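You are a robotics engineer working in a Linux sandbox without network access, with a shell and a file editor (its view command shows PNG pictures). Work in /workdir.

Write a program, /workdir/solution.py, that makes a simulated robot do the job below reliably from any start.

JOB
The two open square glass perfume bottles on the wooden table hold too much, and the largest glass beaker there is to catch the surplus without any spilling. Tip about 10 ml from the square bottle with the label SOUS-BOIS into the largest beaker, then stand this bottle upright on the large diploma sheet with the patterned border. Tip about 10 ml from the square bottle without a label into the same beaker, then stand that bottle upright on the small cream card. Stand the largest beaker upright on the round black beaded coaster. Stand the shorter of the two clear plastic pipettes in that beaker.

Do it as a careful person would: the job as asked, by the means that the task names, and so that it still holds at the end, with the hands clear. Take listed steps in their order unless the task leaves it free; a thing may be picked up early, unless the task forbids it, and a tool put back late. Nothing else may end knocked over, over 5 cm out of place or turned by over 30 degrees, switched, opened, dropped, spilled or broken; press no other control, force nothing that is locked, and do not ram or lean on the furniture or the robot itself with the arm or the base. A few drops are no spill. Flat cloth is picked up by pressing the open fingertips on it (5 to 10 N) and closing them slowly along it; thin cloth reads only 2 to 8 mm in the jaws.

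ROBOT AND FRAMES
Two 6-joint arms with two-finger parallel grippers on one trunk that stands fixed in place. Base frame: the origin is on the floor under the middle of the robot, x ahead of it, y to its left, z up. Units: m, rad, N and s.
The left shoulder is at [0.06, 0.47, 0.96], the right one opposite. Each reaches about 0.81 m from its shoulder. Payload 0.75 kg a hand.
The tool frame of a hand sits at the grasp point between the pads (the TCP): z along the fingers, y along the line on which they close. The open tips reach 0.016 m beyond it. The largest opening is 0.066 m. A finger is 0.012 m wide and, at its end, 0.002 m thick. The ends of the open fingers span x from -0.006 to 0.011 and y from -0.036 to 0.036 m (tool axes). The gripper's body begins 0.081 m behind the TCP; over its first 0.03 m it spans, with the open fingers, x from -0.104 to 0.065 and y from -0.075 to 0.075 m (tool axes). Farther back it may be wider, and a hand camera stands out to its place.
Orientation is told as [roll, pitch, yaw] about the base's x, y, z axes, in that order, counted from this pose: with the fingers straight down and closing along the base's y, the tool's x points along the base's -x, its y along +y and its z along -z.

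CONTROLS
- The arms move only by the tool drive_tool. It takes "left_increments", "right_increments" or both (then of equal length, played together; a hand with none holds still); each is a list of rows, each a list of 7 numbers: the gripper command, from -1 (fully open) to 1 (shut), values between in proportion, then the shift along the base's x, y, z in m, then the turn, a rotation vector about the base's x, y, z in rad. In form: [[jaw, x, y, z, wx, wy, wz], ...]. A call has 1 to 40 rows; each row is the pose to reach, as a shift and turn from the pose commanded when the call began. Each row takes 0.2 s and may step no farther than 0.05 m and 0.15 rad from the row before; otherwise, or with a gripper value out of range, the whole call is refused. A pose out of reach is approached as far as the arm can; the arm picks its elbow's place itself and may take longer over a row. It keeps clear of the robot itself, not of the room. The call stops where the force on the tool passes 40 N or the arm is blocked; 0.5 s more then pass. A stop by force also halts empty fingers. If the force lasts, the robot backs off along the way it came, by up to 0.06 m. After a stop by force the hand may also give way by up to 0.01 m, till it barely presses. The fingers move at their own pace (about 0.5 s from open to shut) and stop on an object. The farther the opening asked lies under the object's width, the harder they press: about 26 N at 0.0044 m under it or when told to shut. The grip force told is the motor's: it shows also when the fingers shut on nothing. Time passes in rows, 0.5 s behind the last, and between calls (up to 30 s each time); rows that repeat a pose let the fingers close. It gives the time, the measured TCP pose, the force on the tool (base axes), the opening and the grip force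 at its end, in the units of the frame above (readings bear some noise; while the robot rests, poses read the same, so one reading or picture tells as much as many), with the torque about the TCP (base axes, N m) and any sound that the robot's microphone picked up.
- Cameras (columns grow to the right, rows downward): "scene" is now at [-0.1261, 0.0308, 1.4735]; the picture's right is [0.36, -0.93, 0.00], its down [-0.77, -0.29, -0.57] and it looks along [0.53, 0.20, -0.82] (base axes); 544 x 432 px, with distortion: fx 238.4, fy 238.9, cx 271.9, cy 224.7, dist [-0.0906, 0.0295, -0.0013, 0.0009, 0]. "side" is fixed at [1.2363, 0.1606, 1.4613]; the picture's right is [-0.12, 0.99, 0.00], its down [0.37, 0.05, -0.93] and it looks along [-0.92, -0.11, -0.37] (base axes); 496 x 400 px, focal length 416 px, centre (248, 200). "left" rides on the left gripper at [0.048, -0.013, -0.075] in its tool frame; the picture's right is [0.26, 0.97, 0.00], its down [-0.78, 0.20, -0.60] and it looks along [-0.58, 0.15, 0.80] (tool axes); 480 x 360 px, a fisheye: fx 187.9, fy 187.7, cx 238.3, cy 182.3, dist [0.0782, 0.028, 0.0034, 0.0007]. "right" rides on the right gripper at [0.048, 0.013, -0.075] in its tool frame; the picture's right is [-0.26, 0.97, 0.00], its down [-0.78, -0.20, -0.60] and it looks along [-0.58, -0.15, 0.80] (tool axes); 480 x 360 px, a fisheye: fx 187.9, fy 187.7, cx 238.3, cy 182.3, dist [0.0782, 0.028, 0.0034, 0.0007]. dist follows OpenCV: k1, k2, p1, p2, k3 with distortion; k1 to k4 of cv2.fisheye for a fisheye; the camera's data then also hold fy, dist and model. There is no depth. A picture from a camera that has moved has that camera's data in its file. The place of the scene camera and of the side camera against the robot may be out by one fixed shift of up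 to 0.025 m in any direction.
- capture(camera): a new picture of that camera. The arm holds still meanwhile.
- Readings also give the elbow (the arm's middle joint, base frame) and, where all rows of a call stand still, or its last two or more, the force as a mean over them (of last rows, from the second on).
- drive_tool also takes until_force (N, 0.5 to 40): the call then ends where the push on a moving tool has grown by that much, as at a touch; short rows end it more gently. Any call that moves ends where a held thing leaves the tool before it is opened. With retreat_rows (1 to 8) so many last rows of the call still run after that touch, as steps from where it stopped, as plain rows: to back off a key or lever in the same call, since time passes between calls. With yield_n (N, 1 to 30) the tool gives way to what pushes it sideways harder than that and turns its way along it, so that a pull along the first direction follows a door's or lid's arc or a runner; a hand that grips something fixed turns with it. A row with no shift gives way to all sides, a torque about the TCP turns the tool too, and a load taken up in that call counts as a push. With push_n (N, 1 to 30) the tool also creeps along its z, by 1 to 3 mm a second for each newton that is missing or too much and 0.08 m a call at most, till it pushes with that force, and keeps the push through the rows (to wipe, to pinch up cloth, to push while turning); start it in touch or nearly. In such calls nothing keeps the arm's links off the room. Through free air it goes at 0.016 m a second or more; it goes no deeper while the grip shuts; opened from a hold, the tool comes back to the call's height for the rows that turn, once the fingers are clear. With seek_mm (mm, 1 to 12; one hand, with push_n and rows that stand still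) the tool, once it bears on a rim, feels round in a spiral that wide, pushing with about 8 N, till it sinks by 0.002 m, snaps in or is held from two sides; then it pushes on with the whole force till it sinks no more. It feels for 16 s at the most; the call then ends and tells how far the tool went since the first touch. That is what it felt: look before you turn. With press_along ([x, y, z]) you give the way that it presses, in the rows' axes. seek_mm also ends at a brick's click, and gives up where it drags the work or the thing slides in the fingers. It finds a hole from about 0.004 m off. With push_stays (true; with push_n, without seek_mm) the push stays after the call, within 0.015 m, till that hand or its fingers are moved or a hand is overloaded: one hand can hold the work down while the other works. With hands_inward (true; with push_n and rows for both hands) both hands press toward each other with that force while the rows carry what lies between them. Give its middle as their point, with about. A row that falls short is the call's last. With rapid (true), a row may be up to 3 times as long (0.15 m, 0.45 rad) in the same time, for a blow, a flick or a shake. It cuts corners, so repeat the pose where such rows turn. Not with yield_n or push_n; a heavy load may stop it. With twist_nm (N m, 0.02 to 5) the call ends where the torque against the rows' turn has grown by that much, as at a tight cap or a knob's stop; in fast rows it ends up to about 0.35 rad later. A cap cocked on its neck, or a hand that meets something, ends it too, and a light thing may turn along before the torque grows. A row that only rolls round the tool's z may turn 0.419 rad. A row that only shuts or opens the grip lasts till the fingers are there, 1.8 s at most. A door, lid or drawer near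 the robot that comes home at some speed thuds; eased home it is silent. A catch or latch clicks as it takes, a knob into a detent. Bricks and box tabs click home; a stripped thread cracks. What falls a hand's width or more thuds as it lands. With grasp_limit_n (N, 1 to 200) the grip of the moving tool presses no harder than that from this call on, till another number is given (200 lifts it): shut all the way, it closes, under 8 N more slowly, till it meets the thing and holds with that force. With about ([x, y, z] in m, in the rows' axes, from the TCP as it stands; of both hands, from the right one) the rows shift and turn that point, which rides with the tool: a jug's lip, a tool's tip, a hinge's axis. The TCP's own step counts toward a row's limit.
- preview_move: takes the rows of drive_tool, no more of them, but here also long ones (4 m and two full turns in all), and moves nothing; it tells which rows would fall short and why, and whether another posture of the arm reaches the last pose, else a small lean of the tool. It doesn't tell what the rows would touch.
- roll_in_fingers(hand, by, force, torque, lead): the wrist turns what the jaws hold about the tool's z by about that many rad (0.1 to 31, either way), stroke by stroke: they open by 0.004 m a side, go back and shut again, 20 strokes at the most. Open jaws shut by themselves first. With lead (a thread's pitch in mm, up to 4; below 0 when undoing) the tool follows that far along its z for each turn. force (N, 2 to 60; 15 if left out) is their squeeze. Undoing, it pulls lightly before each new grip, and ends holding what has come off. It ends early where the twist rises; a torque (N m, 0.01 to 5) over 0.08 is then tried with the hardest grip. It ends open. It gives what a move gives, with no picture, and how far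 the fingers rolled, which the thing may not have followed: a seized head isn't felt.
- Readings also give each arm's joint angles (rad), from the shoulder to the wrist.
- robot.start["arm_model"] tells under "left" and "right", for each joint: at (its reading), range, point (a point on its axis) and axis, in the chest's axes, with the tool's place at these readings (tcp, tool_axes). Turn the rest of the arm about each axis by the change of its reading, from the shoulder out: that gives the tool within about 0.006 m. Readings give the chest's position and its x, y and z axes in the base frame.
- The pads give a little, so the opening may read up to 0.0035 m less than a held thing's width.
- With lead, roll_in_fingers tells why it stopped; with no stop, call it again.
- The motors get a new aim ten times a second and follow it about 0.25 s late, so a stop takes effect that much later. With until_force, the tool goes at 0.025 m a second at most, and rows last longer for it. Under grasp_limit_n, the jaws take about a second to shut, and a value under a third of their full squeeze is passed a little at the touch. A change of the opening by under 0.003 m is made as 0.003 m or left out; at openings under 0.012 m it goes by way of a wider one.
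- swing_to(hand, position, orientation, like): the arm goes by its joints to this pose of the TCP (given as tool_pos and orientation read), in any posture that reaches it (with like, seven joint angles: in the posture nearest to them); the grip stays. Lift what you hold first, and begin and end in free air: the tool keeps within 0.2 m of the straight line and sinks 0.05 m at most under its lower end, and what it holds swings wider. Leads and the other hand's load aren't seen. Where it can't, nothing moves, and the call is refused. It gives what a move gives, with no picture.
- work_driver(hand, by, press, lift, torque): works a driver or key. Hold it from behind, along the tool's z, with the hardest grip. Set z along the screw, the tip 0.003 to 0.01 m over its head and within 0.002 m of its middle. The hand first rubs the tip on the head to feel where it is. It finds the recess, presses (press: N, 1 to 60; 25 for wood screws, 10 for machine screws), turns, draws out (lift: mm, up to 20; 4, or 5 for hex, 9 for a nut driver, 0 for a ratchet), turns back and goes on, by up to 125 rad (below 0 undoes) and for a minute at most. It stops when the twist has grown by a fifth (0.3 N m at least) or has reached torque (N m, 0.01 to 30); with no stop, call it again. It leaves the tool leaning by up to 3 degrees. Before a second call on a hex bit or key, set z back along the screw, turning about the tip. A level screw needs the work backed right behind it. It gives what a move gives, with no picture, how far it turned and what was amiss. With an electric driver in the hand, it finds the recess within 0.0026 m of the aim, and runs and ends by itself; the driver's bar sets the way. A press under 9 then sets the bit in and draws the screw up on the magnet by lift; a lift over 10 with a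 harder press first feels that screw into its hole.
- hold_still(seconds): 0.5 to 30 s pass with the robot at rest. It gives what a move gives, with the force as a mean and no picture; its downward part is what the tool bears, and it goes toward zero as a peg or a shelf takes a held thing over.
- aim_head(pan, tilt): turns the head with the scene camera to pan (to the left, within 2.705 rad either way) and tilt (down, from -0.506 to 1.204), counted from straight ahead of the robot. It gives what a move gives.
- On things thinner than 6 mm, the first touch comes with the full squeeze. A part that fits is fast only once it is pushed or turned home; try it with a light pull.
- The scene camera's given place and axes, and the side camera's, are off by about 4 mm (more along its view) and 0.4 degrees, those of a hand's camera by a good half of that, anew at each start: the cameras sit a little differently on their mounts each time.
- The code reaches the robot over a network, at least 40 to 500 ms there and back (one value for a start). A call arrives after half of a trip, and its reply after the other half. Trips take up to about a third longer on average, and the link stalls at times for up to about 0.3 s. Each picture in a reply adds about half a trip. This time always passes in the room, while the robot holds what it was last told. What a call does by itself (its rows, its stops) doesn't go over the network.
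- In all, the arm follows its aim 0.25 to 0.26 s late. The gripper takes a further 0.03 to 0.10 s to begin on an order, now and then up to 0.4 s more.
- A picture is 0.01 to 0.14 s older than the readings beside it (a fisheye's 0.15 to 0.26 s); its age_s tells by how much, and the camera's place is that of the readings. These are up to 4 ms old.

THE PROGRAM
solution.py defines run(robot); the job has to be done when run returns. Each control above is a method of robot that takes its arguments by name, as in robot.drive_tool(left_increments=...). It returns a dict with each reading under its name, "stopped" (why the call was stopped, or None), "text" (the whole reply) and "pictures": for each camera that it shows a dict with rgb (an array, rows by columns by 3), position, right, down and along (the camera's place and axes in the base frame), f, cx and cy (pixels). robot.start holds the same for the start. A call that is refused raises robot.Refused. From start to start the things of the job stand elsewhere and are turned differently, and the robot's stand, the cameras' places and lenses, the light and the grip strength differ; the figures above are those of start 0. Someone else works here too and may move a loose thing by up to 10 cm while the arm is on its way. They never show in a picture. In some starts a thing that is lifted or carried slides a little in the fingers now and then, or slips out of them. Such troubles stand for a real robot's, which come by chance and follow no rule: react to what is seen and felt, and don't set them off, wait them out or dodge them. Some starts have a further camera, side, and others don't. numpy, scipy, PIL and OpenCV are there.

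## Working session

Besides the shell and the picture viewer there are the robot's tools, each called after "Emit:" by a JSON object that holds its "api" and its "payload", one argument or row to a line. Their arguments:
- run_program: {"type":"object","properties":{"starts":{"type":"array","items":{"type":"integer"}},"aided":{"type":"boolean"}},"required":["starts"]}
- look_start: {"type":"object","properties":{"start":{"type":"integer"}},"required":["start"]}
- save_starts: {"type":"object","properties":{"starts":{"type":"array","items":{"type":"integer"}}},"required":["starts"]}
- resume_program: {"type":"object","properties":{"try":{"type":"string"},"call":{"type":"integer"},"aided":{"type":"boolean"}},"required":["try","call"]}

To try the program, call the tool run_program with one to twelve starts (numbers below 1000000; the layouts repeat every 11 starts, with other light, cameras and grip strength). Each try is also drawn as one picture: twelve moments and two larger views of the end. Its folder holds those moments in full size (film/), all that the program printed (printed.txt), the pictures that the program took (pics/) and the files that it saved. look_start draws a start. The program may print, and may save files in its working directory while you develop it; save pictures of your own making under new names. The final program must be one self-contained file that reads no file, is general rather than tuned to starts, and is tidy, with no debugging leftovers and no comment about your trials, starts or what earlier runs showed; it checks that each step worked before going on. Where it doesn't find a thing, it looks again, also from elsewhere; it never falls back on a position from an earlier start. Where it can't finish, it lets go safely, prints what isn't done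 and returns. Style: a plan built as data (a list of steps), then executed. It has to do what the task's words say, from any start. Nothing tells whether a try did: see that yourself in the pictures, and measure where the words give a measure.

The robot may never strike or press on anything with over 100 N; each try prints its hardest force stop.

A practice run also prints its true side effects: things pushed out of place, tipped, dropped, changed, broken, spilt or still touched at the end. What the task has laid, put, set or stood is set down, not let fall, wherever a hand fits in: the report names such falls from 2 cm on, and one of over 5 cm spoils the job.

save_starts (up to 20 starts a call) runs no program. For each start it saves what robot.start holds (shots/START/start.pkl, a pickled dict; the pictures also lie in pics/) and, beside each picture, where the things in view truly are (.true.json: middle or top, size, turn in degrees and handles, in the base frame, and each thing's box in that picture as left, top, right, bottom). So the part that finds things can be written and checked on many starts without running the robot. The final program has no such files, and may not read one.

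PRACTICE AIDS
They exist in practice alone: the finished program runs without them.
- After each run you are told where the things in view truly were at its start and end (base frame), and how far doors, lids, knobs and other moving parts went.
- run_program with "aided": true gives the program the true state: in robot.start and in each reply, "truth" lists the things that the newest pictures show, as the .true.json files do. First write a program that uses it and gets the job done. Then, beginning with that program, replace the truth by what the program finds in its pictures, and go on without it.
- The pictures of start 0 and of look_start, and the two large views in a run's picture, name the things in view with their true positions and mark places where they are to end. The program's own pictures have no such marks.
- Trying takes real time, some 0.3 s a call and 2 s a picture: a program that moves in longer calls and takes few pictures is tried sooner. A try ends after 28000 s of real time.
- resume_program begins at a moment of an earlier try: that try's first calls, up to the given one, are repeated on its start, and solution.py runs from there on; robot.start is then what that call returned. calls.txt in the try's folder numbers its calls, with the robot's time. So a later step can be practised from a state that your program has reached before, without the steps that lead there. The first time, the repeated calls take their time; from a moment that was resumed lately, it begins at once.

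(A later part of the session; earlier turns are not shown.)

```bash
cd /workdir/src; cat p45_hull.py p50_hand.py
```

```text
# ---------------------------------------------------------------- room to move

def finger_corners(opening, side):
    """The corners of one finger in the tool frame."""
    return np.array([[x, side * (opening / 2 + out), z]
                     for z, half, thick in ((0.018, 0.008, 0.003), (-0.048, 0.034, 0.031), (-0.1, 0.034, 0.031))
                     for x in (-half, half) for out in (-0.002, thick)])


FINGER_BALLS = np.array([[0, 0.001, 0.01, 0.007], [0, 0.005, -0.008, 0.012], [-0.011, 0.01, -0.03, 0.012],
                         [0.011, 0.01, -0.03, 0.012], [-0.018, 0.014, -0.055, 0.016], [0.018, 0.014, -0.055, 0.016]])
PALM_BALLS = np.array([[0, y, -0.09, 0.028] for y in np.linspace(-0.055, 0.055, 5)]
                      + [[0.05, y, -0.083, 0.018] for y in (-0.013, 0.013)]
                      + [[-0.09, 0, -0.12, 0.04], [0, 0, -0.13, 0.045], [0, 0, -0.19, 0.05]])
CRUISE = 0.115


class Space:
    """The room that a hand has with this opening and load, and the postures and paths within it.

    Where it is touching things, those don't count, and fingers and load may reach the table.
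    """

    def __init__(self, table, hand, opening, load=None, hold=None, touching=()):
        self.arm, self.table, self.hold = hand.arm, table, hold
        self.tilt = load.grip.tilt if load else None
        finger = FINGER_BALLS + [0, opening / 2, 0, 0]
        carried = hold.inverse().apply(load.shape.body()) if load else np.zeros((0, 3))
        balls = np.r_[PALM_BALLS, finger, finger * [1, -1, 1, 1], np.pad(carried, ((0, 0), (0, 1)))]
        self.centres, self.radii = balls[:, :3], np.r_[[0.04] * 4, balls[:, 3]]
        self.floor = np.full(len(self.radii), table.z + 0.01)
        self.floor[4 + len(PALM_BALLS):] = table.z - 0.025 * bool(touching)
        blocks = [thing.block() for thing in table.things.values()
                  if thing.pose and thing is not load and thing not in touching]
        blocks += [(*other.arm.forward(other.home).p[:2], 0, 0.12, 0.12, 0.12, 2.0)
                   for other in table.hands if other is not hand]
        x, y, turn, self.length, self.width, self.corner, self.top = np.transpose(blocks)[..., None]
        self.place, self.spin = x + 1j * y, np.exp(-1j * turn)

    def balls(self, q):
        """The centres of the balls that make up forearm, hand and load."""
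        elbow, tool = self.arm.chain(q)
        forearm = np.linspace(elbow, tool.backed(self.arm.tool).p, 4, endpoint=False)
        return np.r_[forearm, tool.apply(self.centres)]

    def margin(self, q):
        """The least distance from forearm, hand and load to anything."""
        x, y, z = self.balls(q).T
        local = (x + 1j * y - self.place) * self.spin
        aside = np.hypot(np.maximum(np.abs(local.real) - self.length + self.corner, 0),
                         np.maximum(np.abs(local.imag) - self.width + self.corner, 0)) - self.corner
        above = z - self.top
        gaps = np.where((aside > 0) & (above > 0), np.hypot(aside, above), np.maximum(aside, above)).min(0)
        own_base = np.hypot(x - self.arm.shoulder[0], y - self.arm.shoulder[1]) - 0.07
        gaps[4:] = np.minimum(gaps, np.minimum(own_base, x - self.arm.shoulder[0]))[4:]
        return (np.minimum(np.minimum(gaps, z - self.floor), self.table.fence - x) - self.radii).min()

    def height(self, pose):
        """How high above the table the lowest part of hand and load is."""
        return (pose.apply(self.centres)[:, 2] - self.radii[4:]).min() - self.table.z

    def slant(self, pose):
        """The load's tilt as a share of the most that it may be carried at."""
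        return np.arccos(np.clip((pose.R @ self.hold.R.T)[2, 2], -1, 1)) / self.tilt if self.tilt else 0

    def hazard(self, pose):
        """How unfit a pose is for carrying: the load is tilted, or not well over the table's top."""
        if not self.tilt:
            return 0
        return 2 * self.slant(pose) ** 2 + 3 * max(1 - self.table.inland((pose @ self.hold.inverse()).p) / 0.04, 0)

    def ease(self, poses):
        """From 0 to 1, how roomy the tightest of these tool poses is; below 0 if one is impossible."""
        postures = []
        for pose in poses:
            postures.append(self.arm.inverse(pose))
            if postures[-1] is None or self.arm.comfort(postures[-1]) < 0.04:
                return -1
        if len(postures) > 1 and np.abs(np.diff(postures, axis=0)).max() > 1.2:
            return -1
        return min(1, *(min((self.arm.comfort(q) - 0.04) / 0.2, (self.margin(q) - 0.003) / 0.015) for q in postures))

    def stopovers(self, q, other):
        """Postures above this one and nearer to the shoulder, also turned and moved toward the other."""
        pose = self.arm.forward(q)
        out = heading(bearing(pose.p - self.arm.shoulder))
        poses = [pose.shifted(lift * UP - back * out) for lift in (0.04, 0.08, 0.13) for back in (0, 0.03, 0.07)]
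        pitch = np.arctan2(-pose.R[2, 2], -pose.R[2, 0])
        for share, slope in itertools.product((0, 0.33, 0.66), {pitch, np.clip(pitch, 1.0, 1.5)}):
            between = q + share * (other - q)
            axes = hand_axes(bearing(self.arm.forward(between).R[:, 1]) - np.pi / 2, slope)
            wrists = self.arm.shoulder + np.outer((0.25, 0.36), heading(between[0]))
            for place in *(wrists + self.arm.tool * axes[:, 2]), pose.p + share * (self.arm.forward(other).p - pose.p):
                poses.append(Pose(place + (CRUISE + 0.025 - self.height(Pose(place, axes))) * UP, axes))
        return [q for q in map(self.arm.inverse, poses) if q is not None and self.arm.comfort(q) > 0.04]

    def route(self, start, goal, cruise, clearance):
        """A short and safe chain of postures to the goal that, away from its ends, keeps this height and clearance."""
        nodes = [start, goal] + self.stopovers(start, goal) + self.stopovers(goal, start)
        ends = [self.arm.forward(q) for q in (start, goal)]
        near = np.array([self.margin(start), self.margin(goal)]) - 0.003
        steepest = max(1, self.slant(ends[0]) + 0.05)

        def length(a, b):
            return np.linalg.norm((nodes[a] - nodes[b]) * [1, 1, 1, 0.4, 0.4, 0.3]) + 0.1 * (a != b)

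        def cost(a, b):
            hazards = []
            for q in np.linspace(nodes[a], nodes[b], int(np.abs(nodes[b] - nodes[a]).max() / 0.05) + 2)[1:]:
                pose = self.arm.forward(q)
                away = np.array([math.dist(end.p[:2], pose.p[:2]) for end in ends])
                if (self.slant(pose) > steepest or away.min() > 0.08 and self.height(pose) < cruise
                        or self.margin(q) < min(clearance, *(near + 0.15 * away))):
                    return math.inf
                hazards.append(self.hazard(pose))
            return length(a, b) * (1 + np.mean(hazards))

        queue, reached = [(0, 0, [0], True)], set()
        while queue and queue[0][0] < math.inf:
            _, spent, chain, priced = heapq.heappop(queue)
            last = chain[-1]
            if last in reached:
                continue
            if not priced:
                spent += cost(chain[-2], last)
                heapq.heappush(queue, (spent + length(last, 1), spent, chain, True))
            elif last == 1:
                return [nodes[n] for n in chain[1:]]
            else:
                reached.add(last)
                for n in set(range(len(nodes))) - reached:
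                    heapq.heappush(queue, (spent + length(last, n) + length(n, 1), spent, chain + [n], False))
        return None


# ---------------------------------------------------------------- moving a hand

class Trouble(Exception):
    """A step didn't work out."""


class Hand:
    """One arm and its gripper. Commands lead the soft joints by their sag and their friction."""
    FRICTION = np.array([0.0015, 0.012, 0.006, 0.001, 0.002, 0.001])
    WIDEST = 0.066

    def __init__(self, robot, side):
        self.robot, self.side, self.arm = robot, side, Kinematics(robot.start, side)
        self.read(robot.start)
        self.aim = self.home = self.readings
        self.sag, self.way = np.zeros(6), np.zeros(6)
        self.opening, self.load, self.hold = self.WIDEST, None, None

    def read(self, reply):
        self.readings = self.arm.inverse(told_pose(reply, self.side))
        self.gap = reply[self.side + "_finger_gap"]

    @property
    def joints(self):
        return self.readings + self.arm.offsets

    @property
    def pose(self):
        return self.arm.forward(self.joints)

    def posture(self, pose):
        posture = self.arm.inverse(pose)
        if posture is None:
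            raise Trouble(f"a pose is beyond the {self.side} arm's reach")
        return posture

    def rows_between(self, a, b):
        """The number of the longest rows allowed that lead from one posture to another."""
        step = self.arm.forward(b).offset_from(self.arm.forward(a))
        return max(np.linalg.norm(step[:3]) / 0.047, np.linalg.norm(step[3:]) / 0.14)

    def send(self, aims, **options):
        rows = [self.aim]
        for aim in aims:
            rows += list(np.linspace(rows[-1], aim, int(self.rows_between(rows[-1], aim)) + 2)[1:])
        jaw = 1 - 2 * self.opening / self.WIDEST
        for first in range(1, len(rows), 40):
            origin, part = self.arm.forward(self.aim), rows[first:first + 40]
            increments = [[jaw, *map(float, self.arm.forward(q).offset_from(origin))] for q in part]
            reply = self.robot.drive_tool(**{self.side + "_increments": increments}, **options)
            self.read(reply)
            self.aim = part[-1]
            if reply["stopped"]:
                self.aim, self.way = self.readings, np.zeros(6)
                raise Trouble(f"the {self.side} arm stopped: {reply['stopped']}")
            if self.load and not self.feels(self.load):
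                raise Trouble(f"the {self.load.name} has left the fingers")

    def follow(self, postures, pace=0.6, touching=False):
        """Glide through these postures, at most at this share of the full speed."""
        postures = np.array([self.joints, *postures])
        length = np.cumsum([0] + [self.rows_between(a, b) + 1e-6 for a, b in zip(postures, postures[1:])])
        share = np.linspace(0, 1, int(1.5 * length[-1] / pace) + 3)[1:]
        way_points = np.transpose([np.interp(share ** 2 * (3 - 2 * share) * length[-1], length, joint)
                                   for joint in postures.T])
        aims = []
        for before, q in zip([postures[0], *way_points], way_points):
            self.way = np.clip(self.way + (q - before) / 0.0015, -1, 1)
            aims.append(q - self.arm.offsets - self.sag + self.FRICTION * self.way)
        self.send(aims + aims[-1:])
        if not touching:
            self.sag = self.readings - self.aim + self.FRICTION * self.way

    def slide(self, pose, pace=0.25, touching=False):
        """Move the tool to a pose in a straight line."""
        start = self.pose
        step = pose.offset_from(start)
        self.follow([self.posture(start.nudged(step * share)) for share in np.linspace(0, 1, 9)[1:]], pace, touching)

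    def settle(self, pose, tolerance=0.002, touching=False):
        """Correct what is left of the tool's error at a pose."""
        for _ in range(3):
            if np.linalg.norm(self.pose.offset_from(pose) * [1, 1, 1, 0.1, 0.1, 0.1]) > tolerance:
                self.slide(pose, touching=touching)

    def lower(self, pose):
        """Go down in short steps, to this pose and a little past it, till the load is borne."""
        lags = [0.002]
        for height in np.arange(0.02, -0.016, -0.005):
            self.slide(pose.shifted(height * UP), touching=True)
            lags.append(self.pose.p[2] - pose.p[2] - height)
            if len(lags) > 2 and lags[-1] > max(min(lags), 0) + 0.0035:
                return

    def grip(self, opening, force=200):
        self.opening = opening
        self.send([self.aim] * 6, grasp_limit_n=force)

    def wait(self, seconds):
        self.read(self.robot.hold_still(seconds=seconds))

    def feels(self, thing):
        return thing.grip.width[0] < self.gap < thing.grip.width[1]
```

```bash
cd /workdir/src; cat p60_bench.py p70_ways.py
```

```text
# ---------------------------------------------------------------- knowing the table

class Table:
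    """The table and its things, with the moving and looking that keeps this knowledge fresh.

    Things are sought within the window, and the hands stay short of the clutter behind the fence.
    """
    PLAY = 0.004

    def __init__(self, robot, things):
        self.robot, self.things = robot, {thing.name: thing for thing in things}
        self.hands = [Hand(robot, side) for side in SIDES]
        self.z = self.fence = self.window = self.top = self.grain = self.head_pose = None
        self.views, self.random, self.repeats = [], np.random.default_rng(0), 0

    def whim(self):
        """A random part of a choice's score, so that what has failed repeatedly is tried another way."""
        return self.random.uniform(0, 0.5 * self.repeats)

    def holder(self, thing):
        return next((hand for hand in self.hands if hand.load is thing), None)

    @property
    def covered(self):
        """The things that others stand on."""
        return [under for under, over in itertools.permutations(self.things.values(), 2)
                if not self.holder(over) and under.shape.height < 0.03 < over.shape.height
                and over.pose.p[2] > under.pose.p[2] and under.inset(over.pose.p) > 0]

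    def nearest(self, point):
        return min(self.hands, key=lambda hand: np.linalg.norm(hand.pose.p - point))

    def inland(self, points):
        """How far these points lie from the table's edge and from things that aren't the job's."""
        i, j = np.moveaxis((points[..., :2] - self.grain.low) / self.grain.STEP + 1.5, -1, 0).astype(int)
        return self.top[np.clip(i, 0, len(self.top) - 1), np.clip(j, 0, self.top.shape[1] - 1)]

    def space(self, hand):
        return Space(self, hand, hand.gap, hand.load, hand.hold)

    def travel(self, hand, posture):
        space = self.space(hand)
        routes = (space.route(hand.joints, posture, *room) for room in ((CRUISE, 0.03), (0, 0.03), (0, 0.012)))
        route = next(filter(None, routes), None)
        if route is None:
            raise Trouble(f"there is no way for the {hand.side} arm")
        corners = [hand.joints, *route]
        hand.follow([q for a, b in zip(corners, corners[1:]) for q in np.linspace(a, b, 12)[1:]],
                    0.5 if hand.load else 0.85)

    def park(self, hand):
        if np.abs(hand.readings - hand.home).max() > 0.1:
            self.travel(hand, hand.home + hand.arm.offsets)

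    def go(self, hand, pose):
        """Bring the tool to a pose through free air, with the other arm out of the way."""
        for other in self.hands:
            if other is not hand:
                self.park(other)
        self.travel(hand, hand.posture(pose))

    def look(self, hand):
        view = View(self.robot.capture(camera=hand.side)["pictures"][hand.side], hand.arm)
        tool = view.pose @ hand.arm.lens().inverse()
        for side in -1, 1:
            view.hide(tool.apply(finger_corners(hand.gap, side)))
        if hand.load:
            view.hide((tool @ hand.hold.inverse()).apply(hand.load.shape.body()[::2] * [1.1, 1.1, 1]))
        if self.grain:
            self.grain.locate(view, 3, 0.0015, 0.004)
        return view

    def look_down(self):
        """The head's picture, with what the arms cover marked as unseen."""
        view = View(self.robot.capture(camera="scene")["pictures"]["scene"])
        view.pose = self.head_pose
        for hand in self.hands:
            space = self.space(hand)
            balls = space.balls(hand.joints)
            centres = np.r_[np.linspace(hand.arm.shoulder, balls[0], 6), balls]
            for centre, radius in zip(centres, np.r_[[0.04] * 6, space.radii]):
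                size = view.focal[0] * (1.2 * radius + 0.012) / np.linalg.norm(centre - view.pose.p)
                cv2.circle(view.free, view.project(centre).astype(int).tolist(), int(size), 0, -1)
        return view

    def viewpoints(self, hand, target, distances, slopes):
        """Tool poses, high over all things, from which the camera sees the target past fingers and load."""
        space, eye, poses = self.space(hand), hand.arm.mount.p, []
        sight = unit(np.array([-0.15, 0, 1]))
        if hand.load:
            sight = unit(np.array([-0.05, 0.5 * np.sign(eye[1] - hand.hold.inverse().p[1]), 1]))
        for azimuth, slope, distance in itertools.product(AZIMUTHS, slopes, distances):
            axes = hand_axes(azimuth, slope)
            pose = Pose(target - axes @ (distance * sight + eye), axes)
            q = hand.arm.inverse(pose)
            if (q is not None and hand.arm.comfort(q) > 0.12 and space.slant(pose) < 0.9
                    and space.height(pose) > CRUISE and space.margin(q) > 0.03):
                poses.append(pose)
        return poses

    def tour(self, hand, targets, distances, count):
        """Pictures of the targets from postures that are as unlike each other as can be."""
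        poses = [pose for target in targets
                 for pose in self.viewpoints(hand, target, distances, (1.0, 1.25, 1.5, 2.0, 2.25))]
        if not poses:
            return []
        traits = np.array([np.r_[hand.posture(pose) * [1.5, 1, 1, 0.7, 0.7, 0.5], 3 * pose.p] for pose in poses])
        chosen = [np.linalg.norm(traits - traits.mean(0), axis=1).argmin()]
        while len(chosen) < min(count, len(poses)):
            chosen.append(np.linalg.norm(traits[:, None] - traits[chosen], axis=-1).min(1).argmax())
        views = []
        for n in sorted(chosen, key=lambda n: traits[n, 5]):
            self.go(hand, poses[n])
            views.append(self.look(hand))
        return views

    def overview(self):
        """The head's picture of the job, and the rough poses of coaster, diploma and card in it."""
        picture = self.robot.start["pictures"]["scene"]
        for pan in 0, 0.5, -0.5, None:
            head = View(picture)
            coaster = guess_coaster(head)
            if coaster:
                low, high = coaster.p[:2] - [0.25, 0.55], coaster.p[:2] + [0.3, 0.55]
                sheets = {shape: detect(shape, [head], low, high, coaster.p[2])[0] for shape in (DIPLOMA, CARD)}
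                if all(fit > shape.least for shape, (fit, _) in sheets.items()):
                    return head, [coaster] + [pose for _, pose in sheets.values()]
            if pan is not None:
                self.robot.aim_head(pan=pan, tilt=0.9)
                picture = self.robot.capture(camera="scene")["pictures"]["scene"]
        raise Trouble("the job's table isn't in sight")

    def survey(self):
        """Calibrate the arms on the table and find all things."""
        head, marks = self.overview()
        places = np.array([pose.p for pose in marks])
        low, high, z = places.min(0)[:2], places.max(0)[:2], places[0, 2]
        self.z, self.fence = z + 0.015, high[0] + 0.1
        self.window = low - [0.14, 0.28], high + [0.08, 0.2]
        targets = [np.array([0.7 * low[0] + 0.3 * high[0], y, z]) for y in np.linspace(low[1] - 0.15, high[1], 5)]
        views = [view for hand in self.hands for view in self.tour(hand, targets, [0.27], 9)]
        for shift in -0.01, 0.015, -0.04:
            grain, share = calibrate([hand.arm for hand in self.hands], head, views,
                                     self.window[0], self.window[1] + [0.12, 0], z + shift)
            if share > 0.7:
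                break
        else:
            raise Trouble("the hands' pictures don't match the head's")
        self.grain, self.z, self.head_pose, self.fence = grain, grain.z, head.pose, high[0] + 0.09
        self.views = views + [head]
        missed = [thing for thing in self.things.values()
                  if not self.place(thing, self.spot(thing, self.views, *self.window))]
        for thing in missed:
            self.find(thing)
        covered = np.any([thing.inset(grain.grid[::2, ::2]) > -0.01 for thing in self.things.values()], 0)
        top = cv2.medianBlur(np.uint8(covered | (grain.agreement > 2)), 15)
        self.top = grain.STEP * cv2.distanceTransform(np.pad(top, 1), cv2.DIST_L2, 5)

    def spot(self, thing, views, low, high):
        """The thing's pose in the views, at a place that no other thing of its looks has taken, or None."""
        rivals = [other for other in self.things.values()
                  if other is not thing and other.pose and other.shape.looks == thing.shape.looks
                  and other.shape.height > 0.005 and not self.holder(other)]
        return next((pose for fit, pose in detect(thing.shape, views, low, high, self.level_of(thing), 4)
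                     if fit > thing.shape.least and all(other.inset(pose.p) < -0.006 for other in rivals)), None)

    def level_of(self, thing):
        return thing.pose.p[2] if thing.pose else self.z

    def place(self, thing, pose):
        """Note the thing's pose, if there is one, and tell whether there is."""
        if pose:
            thing.pose = pose
            self.fence = max(self.fence, pose.apply(thing.shape.body())[:, 0].max() + 0.04)
        return bool(pose)

    def find(self, thing):
        """Look for a thing from several sides: where it last was, then all over the table."""
        low, high = self.window
        hands = [hand for hand in self.hands if hand.load] or self.hands
        if thing.pose:
            last = thing.pose.p
            hand = min(hands, key=lambda hand: np.linalg.norm(hand.arm.shoulder - last))
            views = self.tour(hand, [last], [0.28, 0.34], 4) + [self.look_down()]
            if self.place(thing, self.spot(thing, views, last[:2] - 0.12, last[:2] + 0.12)):
                return
        targets = [np.array([(low[0] + high[0]) / 2, y, self.z]) for y in np.linspace(low[1], high[1], 7)]
        views = [view for hand in hands for view in self.tour(hand, targets, [0.3], 7)] + [self.look_down()]
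        if not self.place(thing, self.spot(thing, views, low, high)):
            raise Trouble(f"the {thing.name} can't be found")

    def confirm(self, thing, views, closely):
        """Whether the views let the thing be where it is believed.

        Looking closely, a place nearby that fits better is noted, and one farther off raises doubt.
        """
        fit, share = presence(thing.shape, views, thing.pose)
        other = closely and self.spot(thing, views, thing.pose.p[:2] - 0.11, thing.pose.p[:2] + 0.11)
        shift = np.linalg.norm(other.p - thing.pose.p) if other else 0
        if shift > self.PLAY and presence(thing.shape, views, other)[0] > fit + 0.05:
            return shift < 0.012 and self.place(thing, other)
        return share < 0.6 or fit > 0.8 * thing.shape.least

    def verify(self, target, reach, views):
        """Make sure of the things within reach of the target point, and tell whether the views were enough.

        It is trouble if one of the things has moved.
        """
        near = {thing: thing.pose for thing in self.things.values()
                if thing.upright and not self.holder(thing)
                and thing.inset(target) > -reach * (thing not in self.covered)}
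        missed = [thing for thing in near if not self.confirm(thing, views, thing.inset(target) > 0)]
        for thing in missed:
            self.find(thing)
        for thing, before in near.items():
            if np.linalg.norm(thing.pose.p - before.p) > self.PLAY:
                raise Trouble(f"the {thing.name} isn't where it was")
        return not missed

    def inspect(self, hand, target, toward):
        """On the way toward a tool pose, look at the target point and make sure of the things round it."""
        goal, space = hand.posture(toward), self.space(hand)
        poses = self.viewpoints(hand, target, (0.19, 0.22, 0.25), (1.1, 1.3, 1.5, 1.8, 2.0))
        if hand.load or not poses:
            poses += self.viewpoints(hand, target, (0.25, 0.3, 0.35), (0.8, 0.95, 1.1, 1.3))
        if poses:
            self.go(hand, min(poses, key=lambda pose: np.linalg.norm(hand.posture(pose) - goal)
                              + 10 * np.linalg.norm(pose.p - target) + space.hazard(pose)))
        views = [self.look(hand), self.look_down()]
        self.verify(target, 0.18, views)
        return views


# ---------------------------------------------------------------- ways to use a held thing

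LIFT = 0.045
GAUGING, ARRIVAL, STEEPEST = np.radians([51, 56, 61]), np.radians(70), np.radians(109)
LIP = np.array([0.006, 0, BOTTLE.height])
TIP = np.array([0.078, 0, 0.003])


@dataclass(frozen=True)
class Use:
    """What is to be done with a held thing: paths of its poses to choose from, each with a liking."""
    paths: list
    lets_go: bool = True


def descent(pose):
    return [pose.shifted(LIFT * UP), pose]


def standing_on(thing, support):
    """Upright on the support, best in its middle and with no overhang."""
    room = np.maximum(np.array(support.shape.block()[:2]) - np.abs(thing.shape.outline).max() - 0.025, 0)
    paths = []
    for offset, turn in itertools.product({(x * room[0], y * room[1]) for x in (-1, 0, 1) for y in (-1, 0, 1)},
                                          AZIMUTHS):
        pose = support.pose @ standing(offset, support.shape.floor, turn)
        overhang = max(0.005 - support.inset(pose.apply(thing.shape.body())).min(), 0)
        paths.append((descent(pose), -8 * np.hypot(*offset) - 50 * overhang))
    return Use(paths)


def leaning_in(beaker):
    """The pipette, tip first through the middle of the beaker's mouth, to lean toward the rim."""
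    paths = []
    for azimuth, lean in itertools.product(AZIMUTHS, (-0.4, 0.4)):
        axes = about_z(azimuth) @ about_y(np.pi / 2 - lean)
        tips = (BEAKER.height + 0.02) * UP, 0.019 * np.sign(lean) * heading(azimuth) + BEAKER.floor * UP
        paths.append(([Pose(beaker.pose.p + tip - axes @ TIP, axes) for tip in tips], 0))
    return Use(paths)


def tipped(beaker, azimuth, tilt):
    """A bottle tilted over its narrow face, its lip over the beaker's middle and its body just clear."""
    axes = about_z(azimuth) @ about_y(tilt)
    below = LIP[2] * max(np.cos(tilt), 0) + (BOTTLE.block()[0] - LIP[0]) * np.sin(tilt)
    return Pose(beaker.pose.p + (BEAKER.height + 0.02 + below) * UP - axes @ LIP, axes)


def tipping_into(beaker):
    return Use([([tipped(beaker, azimuth, tilt) for tilt in np.linspace(ARRIVAL, STEEPEST, 3)], 0)
                for azimuth in AZIMUTHS], lets_go=False)


def best_path(table, hand, thing, hold, use):
    """The score of the best path for this hold and that path, or None if there is no possible one."""
    under = [other for other in table.things.values()
             if other is thing or any(other.inset(path[-1].p) > 0 for path, _ in use.paths[:1])]
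    loaded = Space(table, hand, np.mean(thing.grip.width), thing, hold, under if use.lets_go else ())
    opened = Space(table, hand, thing.grip.opening, touching=[thing])
    best = None
    for path, liking in use.paths:
        liking += table.whim()
        if best and best[0] >= 1 + liking:
            continue
        tools = [pose @ hold for pose in path]
        ease = loaded.ease(tools)
        if ease > 0 and use.lets_go:
            ease = min(ease, opened.ease([tools[-1], tools[-1].backed(thing.grip.back)]))
        if ease > 0 and (not best or ease + liking > best[0]):
            best = ease + liking, path
    return best


def grasps(space, thing, pose, hold):
    """The ways to take the thing at this pose with this hold: their ease, and its pose turned to suit."""
    for turn in np.arange(0, 6, thing.shape.period):
        turned = Pose(pose.p, pose.R @ about_z(turn))
        tool = turned @ hold
        ease = space.ease([tool.backed(thing.grip.back), tool, tool.shifted(LIFT * UP)])
        if ease > 0:
            yield ease, turned


def worth(table, hand, thing, hold, uses):
    """How well a hold serves these uses in their order, up to the first that it can't."""
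    total = 0
    for use in uses:
        found = best_path(table, hand, thing, hold, use)
        if not found:
            break
        total += 2 + found[0]
    return total


def bare_places(table, thing):
    """Places with the table under and round the thing, and no other thing close by."""
    radius, places = np.abs(thing.shape.outline).max(), table.grain.grid[::16, ::16].astype(float)
    free = (table.inland(places) > radius + 0.018) & (places[..., 0] + radius < table.fence - 0.05)
    for other in set(table.things.values()) - {thing}:
        free &= other.inset(places) < -radius - min(other.shape.height, 0.01)
    return places[free]


def relaying(table, thing, uses):
    """Down on the bare table, where a hand can take the thing anew with a hold that serves the uses."""
    spaces = {hand: Space(table, hand, thing.grip.opening, touching=[thing]) for hand in table.hands}
    wanted = [(worth(table, hand, thing, hold, uses), liking, spaces[hand], hold)
              for hand in table.hands for hold, liking in thing.grip.holds]
    wanted = sorted((entry for entry in wanted if entry[0] > 0 or not uses), key=lambda entry: -sum(entry[:2]))[:12]
    paths = []
    for place, turn in itertools.product(bare_places(table, thing), AZIMUTHS[::2]):
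        pose = standing(place, table.z, turn)
        score = next((value + liking + ease for value, liking, space, hold in wanted
                      for ease, _ in grasps(space, thing, pose, hold)), None)
        if score:
            paths.append((descent(pose), score))
    return Use(sorted(paths, key=lambda path: -path[1]))


def pouring_ease(table, bottle, beaker):
    use = tipping_into(beaker)
    return max(worth(table, hand, bottle, hold, [use]) for hand in table.hands for hold, _ in bottle.grip.holds[1::2])


def within_reach(table, beaker, bottle):
    """The beaker down on the bare table, where the bottle can be tipped into it."""
    paths = []
    for place in bare_places(table, beaker):
        ease = pouring_ease(table, bottle, replace(beaker, pose=standing(place, table.z, 0)))
        paths += [(descent(standing(place, table.z, turn)), 3 * ease) for turn in AZIMUTHS[::2] if ease > 0]
    return Use(paths)
```

```bash
cd /workdir/src; cat p80_skills.py p90_run.py
```

```text
# ---------------------------------------------------------------- skills

def read_labels(table, labelled, plain):
    """Give each of the two bottles the right one of their places, by the label that one of them bears."""
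    faces = [(bottle, side) for bottle in (labelled, plain) for side in (1, -1)]

    def middle(bottle, side):
        return bottle.pose.apply([0, side * 0.017, 0.029])

    def clarity(eye, bottle, side):
        sight = eye - middle(bottle, side)
        return side * bottle.pose.R[:, 1] @ sight / (sight @ sight)

    def likeness(face):
        return max([label_likeness(view, face[0].pose, face[1]) for view in table.views
                    if clarity(view.pose.p, *face) > 1.3], default=0)

    for slopes in (0.7, 0.9, 1.1, 2.15, 2.45), (1.0, 1.2, 2.0, 2.2):
        for face in sorted(faces, key=likeness, reverse=True):
            if likeness(max(faces, key=likeness)) > 0.65:
                break
            options = [(hand, pose) for hand in table.hands
                       for pose in table.viewpoints(hand, middle(*face), (0.18, 0.22, 0.26), slopes)]
            if options:
                hand, pose = max(options, key=lambda option: clarity((option[1] @ option[0].arm.mount).p, *face))
                table.go(hand, pose)
                table.views.append(table.look(hand))
    best = max(faces, key=likeness)
    if likeness(best) < 0.5:
        table.find(labelled)
        table.find(plain)
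        raise Trouble("neither bottle shows a label")
    if best[0] is plain:
        labelled.pose, plain.pose = plain.pose, labelled.pose


def take(table, thing, uses):
    """Pick the thing up with the hand and the hold that serve the uses best."""
    options = []
    for hand in table.hands:
        space = Space(table, hand, thing.grip.opening, touching=[thing])
        for hold, liking in thing.grip.holds:
            for ease, pose in grasps(space, thing, thing.pose, hold):
                score = ease + liking + worth(table, hand, thing, hold, uses) + table.whim()
                options.append((score, hand, hold, pose))
    if not options:
        raise Trouble(f"no hand can take the {thing.name}")
    _, hand, hold, pose = max(options, key=lambda option: option[0])
    tool = pose @ hold
    before = tool.backed(thing.grip.back)
    table.inspect(hand, thing.pose.p + thing.shape.level * UP, before)
    hand.grip(thing.grip.opening)
    table.go(hand, before)
    hand.settle(before)
    hand.slide(tool)
    hand.settle(tool, 0.0025, touching=True)
    error = tool.inverse() @ hand.pose
    hand.grip(0, thing.grip.force)
    if not hand.feels(thing):
        raise Trouble(f"the fingers have missed the {thing.name}")
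    hand.load, hand.hold = thing, hold @ small_pose(np.r_[error.p, rotvec(error.R)] * [1, 0, 1, 0, 1, 0])
    hand.slide(tool.shifted(LIFT * UP))
    return hand


def set_down(table, hand, use):
    """Lower the held thing till it is borne, let it go and draw back."""
    thing = hand.load
    found = best_path(table, hand, thing, hand.hold, use)
    if not found:
        raise Trouble(f"there is no place for the {thing.name}")
    above, rest = found[1]
    table.inspect(hand, np.r_[rest.p[:2], table.z + 0.02], above @ hand.hold)
    table.go(hand, above @ hand.hold)
    hand.settle(above @ hand.hold, 0.004)
    goal = rest @ hand.hold
    hand.lower(goal)
    thing.pose = rest.shifted((hand.pose.p - goal.p) * [1, 1, 0])
    hand.load = None
    hand.grip(thing.grip.opening)
    hand.slide(goal.backed(thing.grip.back))


def put_away(table, thing):
    """If the thing is held, set it down on the bare table."""
    if table.holder(thing):
        set_down(table, table.holder(thing), relaying(table, thing, []))


def hold_for(table, thing, uses):
    """The hand that holds the thing fit for the first use, after setting it down and taking it anew if need be."""
    for _ in range(3):
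        hand = table.holder(thing) or take(table, thing, uses)
        if best_path(table, hand, thing, hand.hold, uses[0]):
            return hand
        set_down(table, hand, relaying(table, thing, uses))
    raise Trouble(f"the {thing.name} can't be held as the step needs")


def tilt_leaving(millilitres):
    """The tilt at which a bottle runs dry with this much left in it."""
    return np.radians(95 + (29.3 - millilitres) / 0.89)


class Pour:
    """The tipping of a held bottle over the beaker.

    The bottle is gauged at a station beside the beaker, from which the camera sees the beaker too.
    A station pairs the way that the bottle tips with its offset from the beaker.
    """
    OFFSETS = [(0.07, 0.07, 0.01), (0.07, -0.07, 0.01), (0.11, 0.05, 0.01), (0.11, -0.05, 0.01), (0.13, 0, 0.01)]

    def __init__(self, table, hand, beaker):
        self.table, self.hand, self.beaker, self.station, self.views = table, hand, beaker, None, []
        self.unused = [(azimuth, about_z(azimuth) @ offset) for azimuth in AZIMUTHS for offset in self.OFFSETS]

    def tool(self, tilt, station=None):
        azimuth, offset = station or self.station
        share = np.clip((ARRIVAL - tilt) / (ARRIVAL - GAUGING[-1]), 0, 1)
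        return tipped(self.beaker, azimuth, tilt).shifted(share * offset) @ self.hand.hold

    def ease(self, tilt, station=None):
        angles = GAUGING[0], GAUGING[-1], ARRIVAL, (ARRIVAL + tilt) / 2, tilt
        return self.table.space(self.hand).ease([self.tool(angle, station) for angle in angles])

    def backdrop(self, station):
        """How wide the bare wood is that the camera sees behind the bottle's floor."""
        tool = self.tool(GAUGING[1], station)
        eye, floor = (tool @ self.hand.arm.lens()).p, (tool @ self.hand.hold.inverse()).p
        point = eye + (floor - eye) * (eye[2] - self.table.z) / (eye[2] - floor[2])
        return min(0.035, self.table.inland(point),
                   *(-thing.inset(point) for thing in self.table.things.values() if thing.shape.looks == "dark"))

    def arrive(self):
        """Go to the best station that is apart from those used so far."""
        eases = [(self.ease(STEEPEST, station), station) for station in self.unused]
        options = [(ease + 25 * self.backdrop(station) + self.table.whim(), station)
                   for ease, station in eases if ease > 0]
        if not options:
            raise Trouble(f"there is no place to gauge the {self.hand.load.name}")
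        _, self.station = max(options, key=lambda option: option[0])
        self.unused = [other for other in self.unused if np.linalg.norm(other[1] - self.station[1]) > 0.035]
        self.table.go(self.hand, self.tool(GAUGING[0]))

    def sweep(self, tilt, pace=0.5):
        now = np.arccos((self.hand.pose @ self.hand.hold.inverse()).R[2, 2])
        self.hand.follow([self.hand.posture(self.tool(angle)) for angle in np.linspace(now, tilt, 25)[1:]], pace)

    def gauge(self):
        """Read anew how the bottle is held, and give the ml that it holds; where unclear, from another station."""
        readings = []
        for tries, needed in enumerate((3, 3, 2)):
            if tries or not self.station:
                self.arrive()
            self.views = []
            for tilt in GAUGING:
                self.sweep(tilt)
                self.views.append(self.table.look(self.hand))
            bottle = HeldBottle(self.views, self.hand.arm.lens())
            fit, hold = bottle.hold(self.hand.hold)
            if fit > 0.33:
                self.hand.hold = hold
                readings += [bottle.millilitres(view, hold) for view in self.views]
            agreeing = max(([b for b in readings if abs(a - b) < 1.6] for a in readings), key=len, default=[])
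            if len(agreeing) >= needed:
                return np.mean(agreeing)
        raise Trouble(f"the level in the {self.hand.load.name} can't be seen")

    def tip(self, tilt):
        """With the beaker seen in its place, tilt the bottle this far, let it run dry there and right it."""
        bottle = self.hand.load
        if self.hand.hold.p[2] > 0.05 or abs(self.hand.hold.p[0]) > 0.018:
            put_away(self.table, bottle)
            raise Trouble(f"the {bottle.name} has slid too far in the fingers")
        if not self.table.verify(self.beaker.pose.p, 0, self.views + [self.table.look_down()]):
            raise Trouble("the beaker had to be looked for")
        if self.ease(tilt) < -0.1:
            raise Trouble(f"the {bottle.name} can't be tipped far enough")
        self.sweep(ARRIVAL)
        try:
            self.sweep(tilt, 0.3)
            self.hand.wait(3)
        finally:
            self.sweep(ARRIVAL, 0.6)
        self.sweep(GAUGING[0])

    def dose(self, millilitres):
        """Pour till the bottle holds this much less than at first, topping up what is short."""
        bottle, left, bias = self.hand.load, self.gauge(), 0
        bottle.filled = bottle.filled or left
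        wanted = bottle.filled - millilitres
        for _ in range(4):
            if left < wanted + 1.5:
                return
            hold = self.hand.hold
            self.tip(min(tilt_leaving(wanted + bias), STEEPEST))
            left = self.gauge()
            if np.linalg.norm(self.hand.hold.p - hold.p) < 0.003:
                bias -= 0.7 * min(left - wanted, 4)
        if left > wanted + 2.5:
            raise Trouble(f"too little has come out of the {bottle.name}")


# ---------------------------------------------------------------- the job

@dataclass(frozen=True)
class Step:
    action: str
    thing: str = "table"
    target: str = ""
    millilitres: float = 0


THINGS = {"diploma": DIPLOMA, "card": CARD, "coaster": COASTER, "long pipette": LONG_PIPETTE,
          "short pipette": SHORT_PIPETTE, "beaker": BEAKER, "labelled bottle": BOTTLE, "plain bottle": BOTTLE}

PLAN = [
    Step("survey"),
    Step("tell apart", "labelled bottle", "plain bottle"),
    Step("pour", "labelled bottle", "beaker", millilitres=10),
    Step("stand", "labelled bottle", "diploma"),
    Step("pour", "plain bottle", "beaker", millilitres=10),
    Step("stand", "plain bottle", "card"),
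    Step("stand", "beaker", "coaster"),
    Step("insert", "short pipette", "beaker"),
]

USES = {"pour": lambda thing, target: tipping_into(target), "stand": standing_on,
        "insert": lambda thing, target: leaning_in(target)}


def parties(table, step):
    return table.things[step.thing], table.things[step.target]


def uses_in(table, steps):
    """What the first step and the later ones do with the first step's thing."""
    return [USES[step.action](*parties(table, step)) for step in steps if step.thing == steps[0].thing]


def survey(table, steps):
    table.survey()


def tell_apart(table, steps):
    read_labels(table, *parties(table, steps[0]))


def pour(table, steps):
    bottle, beaker = parties(table, steps[0])
    if not pouring_ease(table, bottle, beaker):
        put_away(table, bottle)
        use = within_reach(table, beaker, bottle)
        set_down(table, hold_for(table, beaker, [use]), use)
    Pour(table, hold_for(table, bottle, uses_in(table, steps)), beaker).dose(steps[0].millilitres)


def stand(table, steps):
    thing, support = parties(table, steps[0])
    if table.holder(thing) or support.inset(thing.pose.p) < min(support.shape.block()[1] - 0.012, 0.045):
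        uses = uses_in(table, steps)
        set_down(table, hold_for(table, thing, uses), uses[0])
    hand = table.nearest(thing.pose.p)
    table.inspect(hand, thing.pose.p + thing.shape.level * UP, hand.pose)


def insert(table, steps):
    pipette, beaker = parties(table, steps[0])
    uses, mouth = uses_in(table, steps), beaker.pose.p + 0.12 * UP
    if table.holder(pipette) or beaker.inset(pipette.pose.p) < -0.01:
        set_down(table, hold_for(table, pipette, uses), uses[0])
    elif pipette.upright:
        pipette.pose = uses[0].paths[0][0][-1]
    hand = table.nearest(mouth)
    if not (shows_pipette(table.inspect(hand, mouth, hand.pose)[0], beaker.pose)
            or any(shows_pipette(view, beaker.pose) for view in table.tour(hand, [mouth], [0.22], 3))):
        pipette.pose = standing(beaker.pose.p, table.z, 0)
        table.find(pipette)
        raise Trouble(f"the {pipette.name} isn't in the beaker")


ACTIONS = {"survey": survey, "tell apart": tell_apart, "pour": pour, "stand": stand, "insert": insert}


def recover(table):
    """After trouble: note what has left the fingers, and take the hands away from what they are close to."""
    for hand in table.hands:
        hand.wait(0.5)
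        if hand.load and not hand.feels(hand.load):
            hand.load.pose = standing((hand.pose @ hand.hold.inverse()).p, table.z, bearing(hand.load.pose.R[:, 0]))
            hand.load = None
        if not hand.load and hand.opening == 0:
            hand.grip(0.052)
        away = hand.pose.shifted(LIFT * UP) if hand.load else hand.pose.backed(0.055)
        if table.z and table.space(hand).margin(hand.joints) < 0.012 and hand.arm.inverse(away) is not None:
            hand.slide(away)


def attempt(table, action, *arguments):
    """Do the action, anew after each setback unless they mount up, and tell whether it has worked."""
    setbacks = []
    while len(setbacks) < 12:
        table.repeats = max(map(setbacks.count, setbacks), default=1) - 1
        if table.repeats > 4:
            break
        try:
            if setbacks:
                recover(table)
            action(table, *arguments)
            return True
        except (Trouble, table.robot.Refused) as trouble:
            setbacks.append(str(trouble).splitlines()[0])
            print(f"Setback: {setbacks[-1]}.")
    return False


def withdraw(table):
    """Put down whatever is still held, and take the hands away."""
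    for thing in table.things.values():
        put_away(table, thing)
    for hand in table.hands:
        table.park(hand)


def run(robot):
    table = Table(robot, [Thing(name, shape) for name, shape in THINGS.items()])
    steps = list(PLAN)
    while steps and attempt(table, ACTIONS[steps[0].action], steps):
        steps.pop(0)
    attempt(table, withdraw)
    for step in steps:
        print("Not done:", step.action, step.thing, "->", step.target)
```

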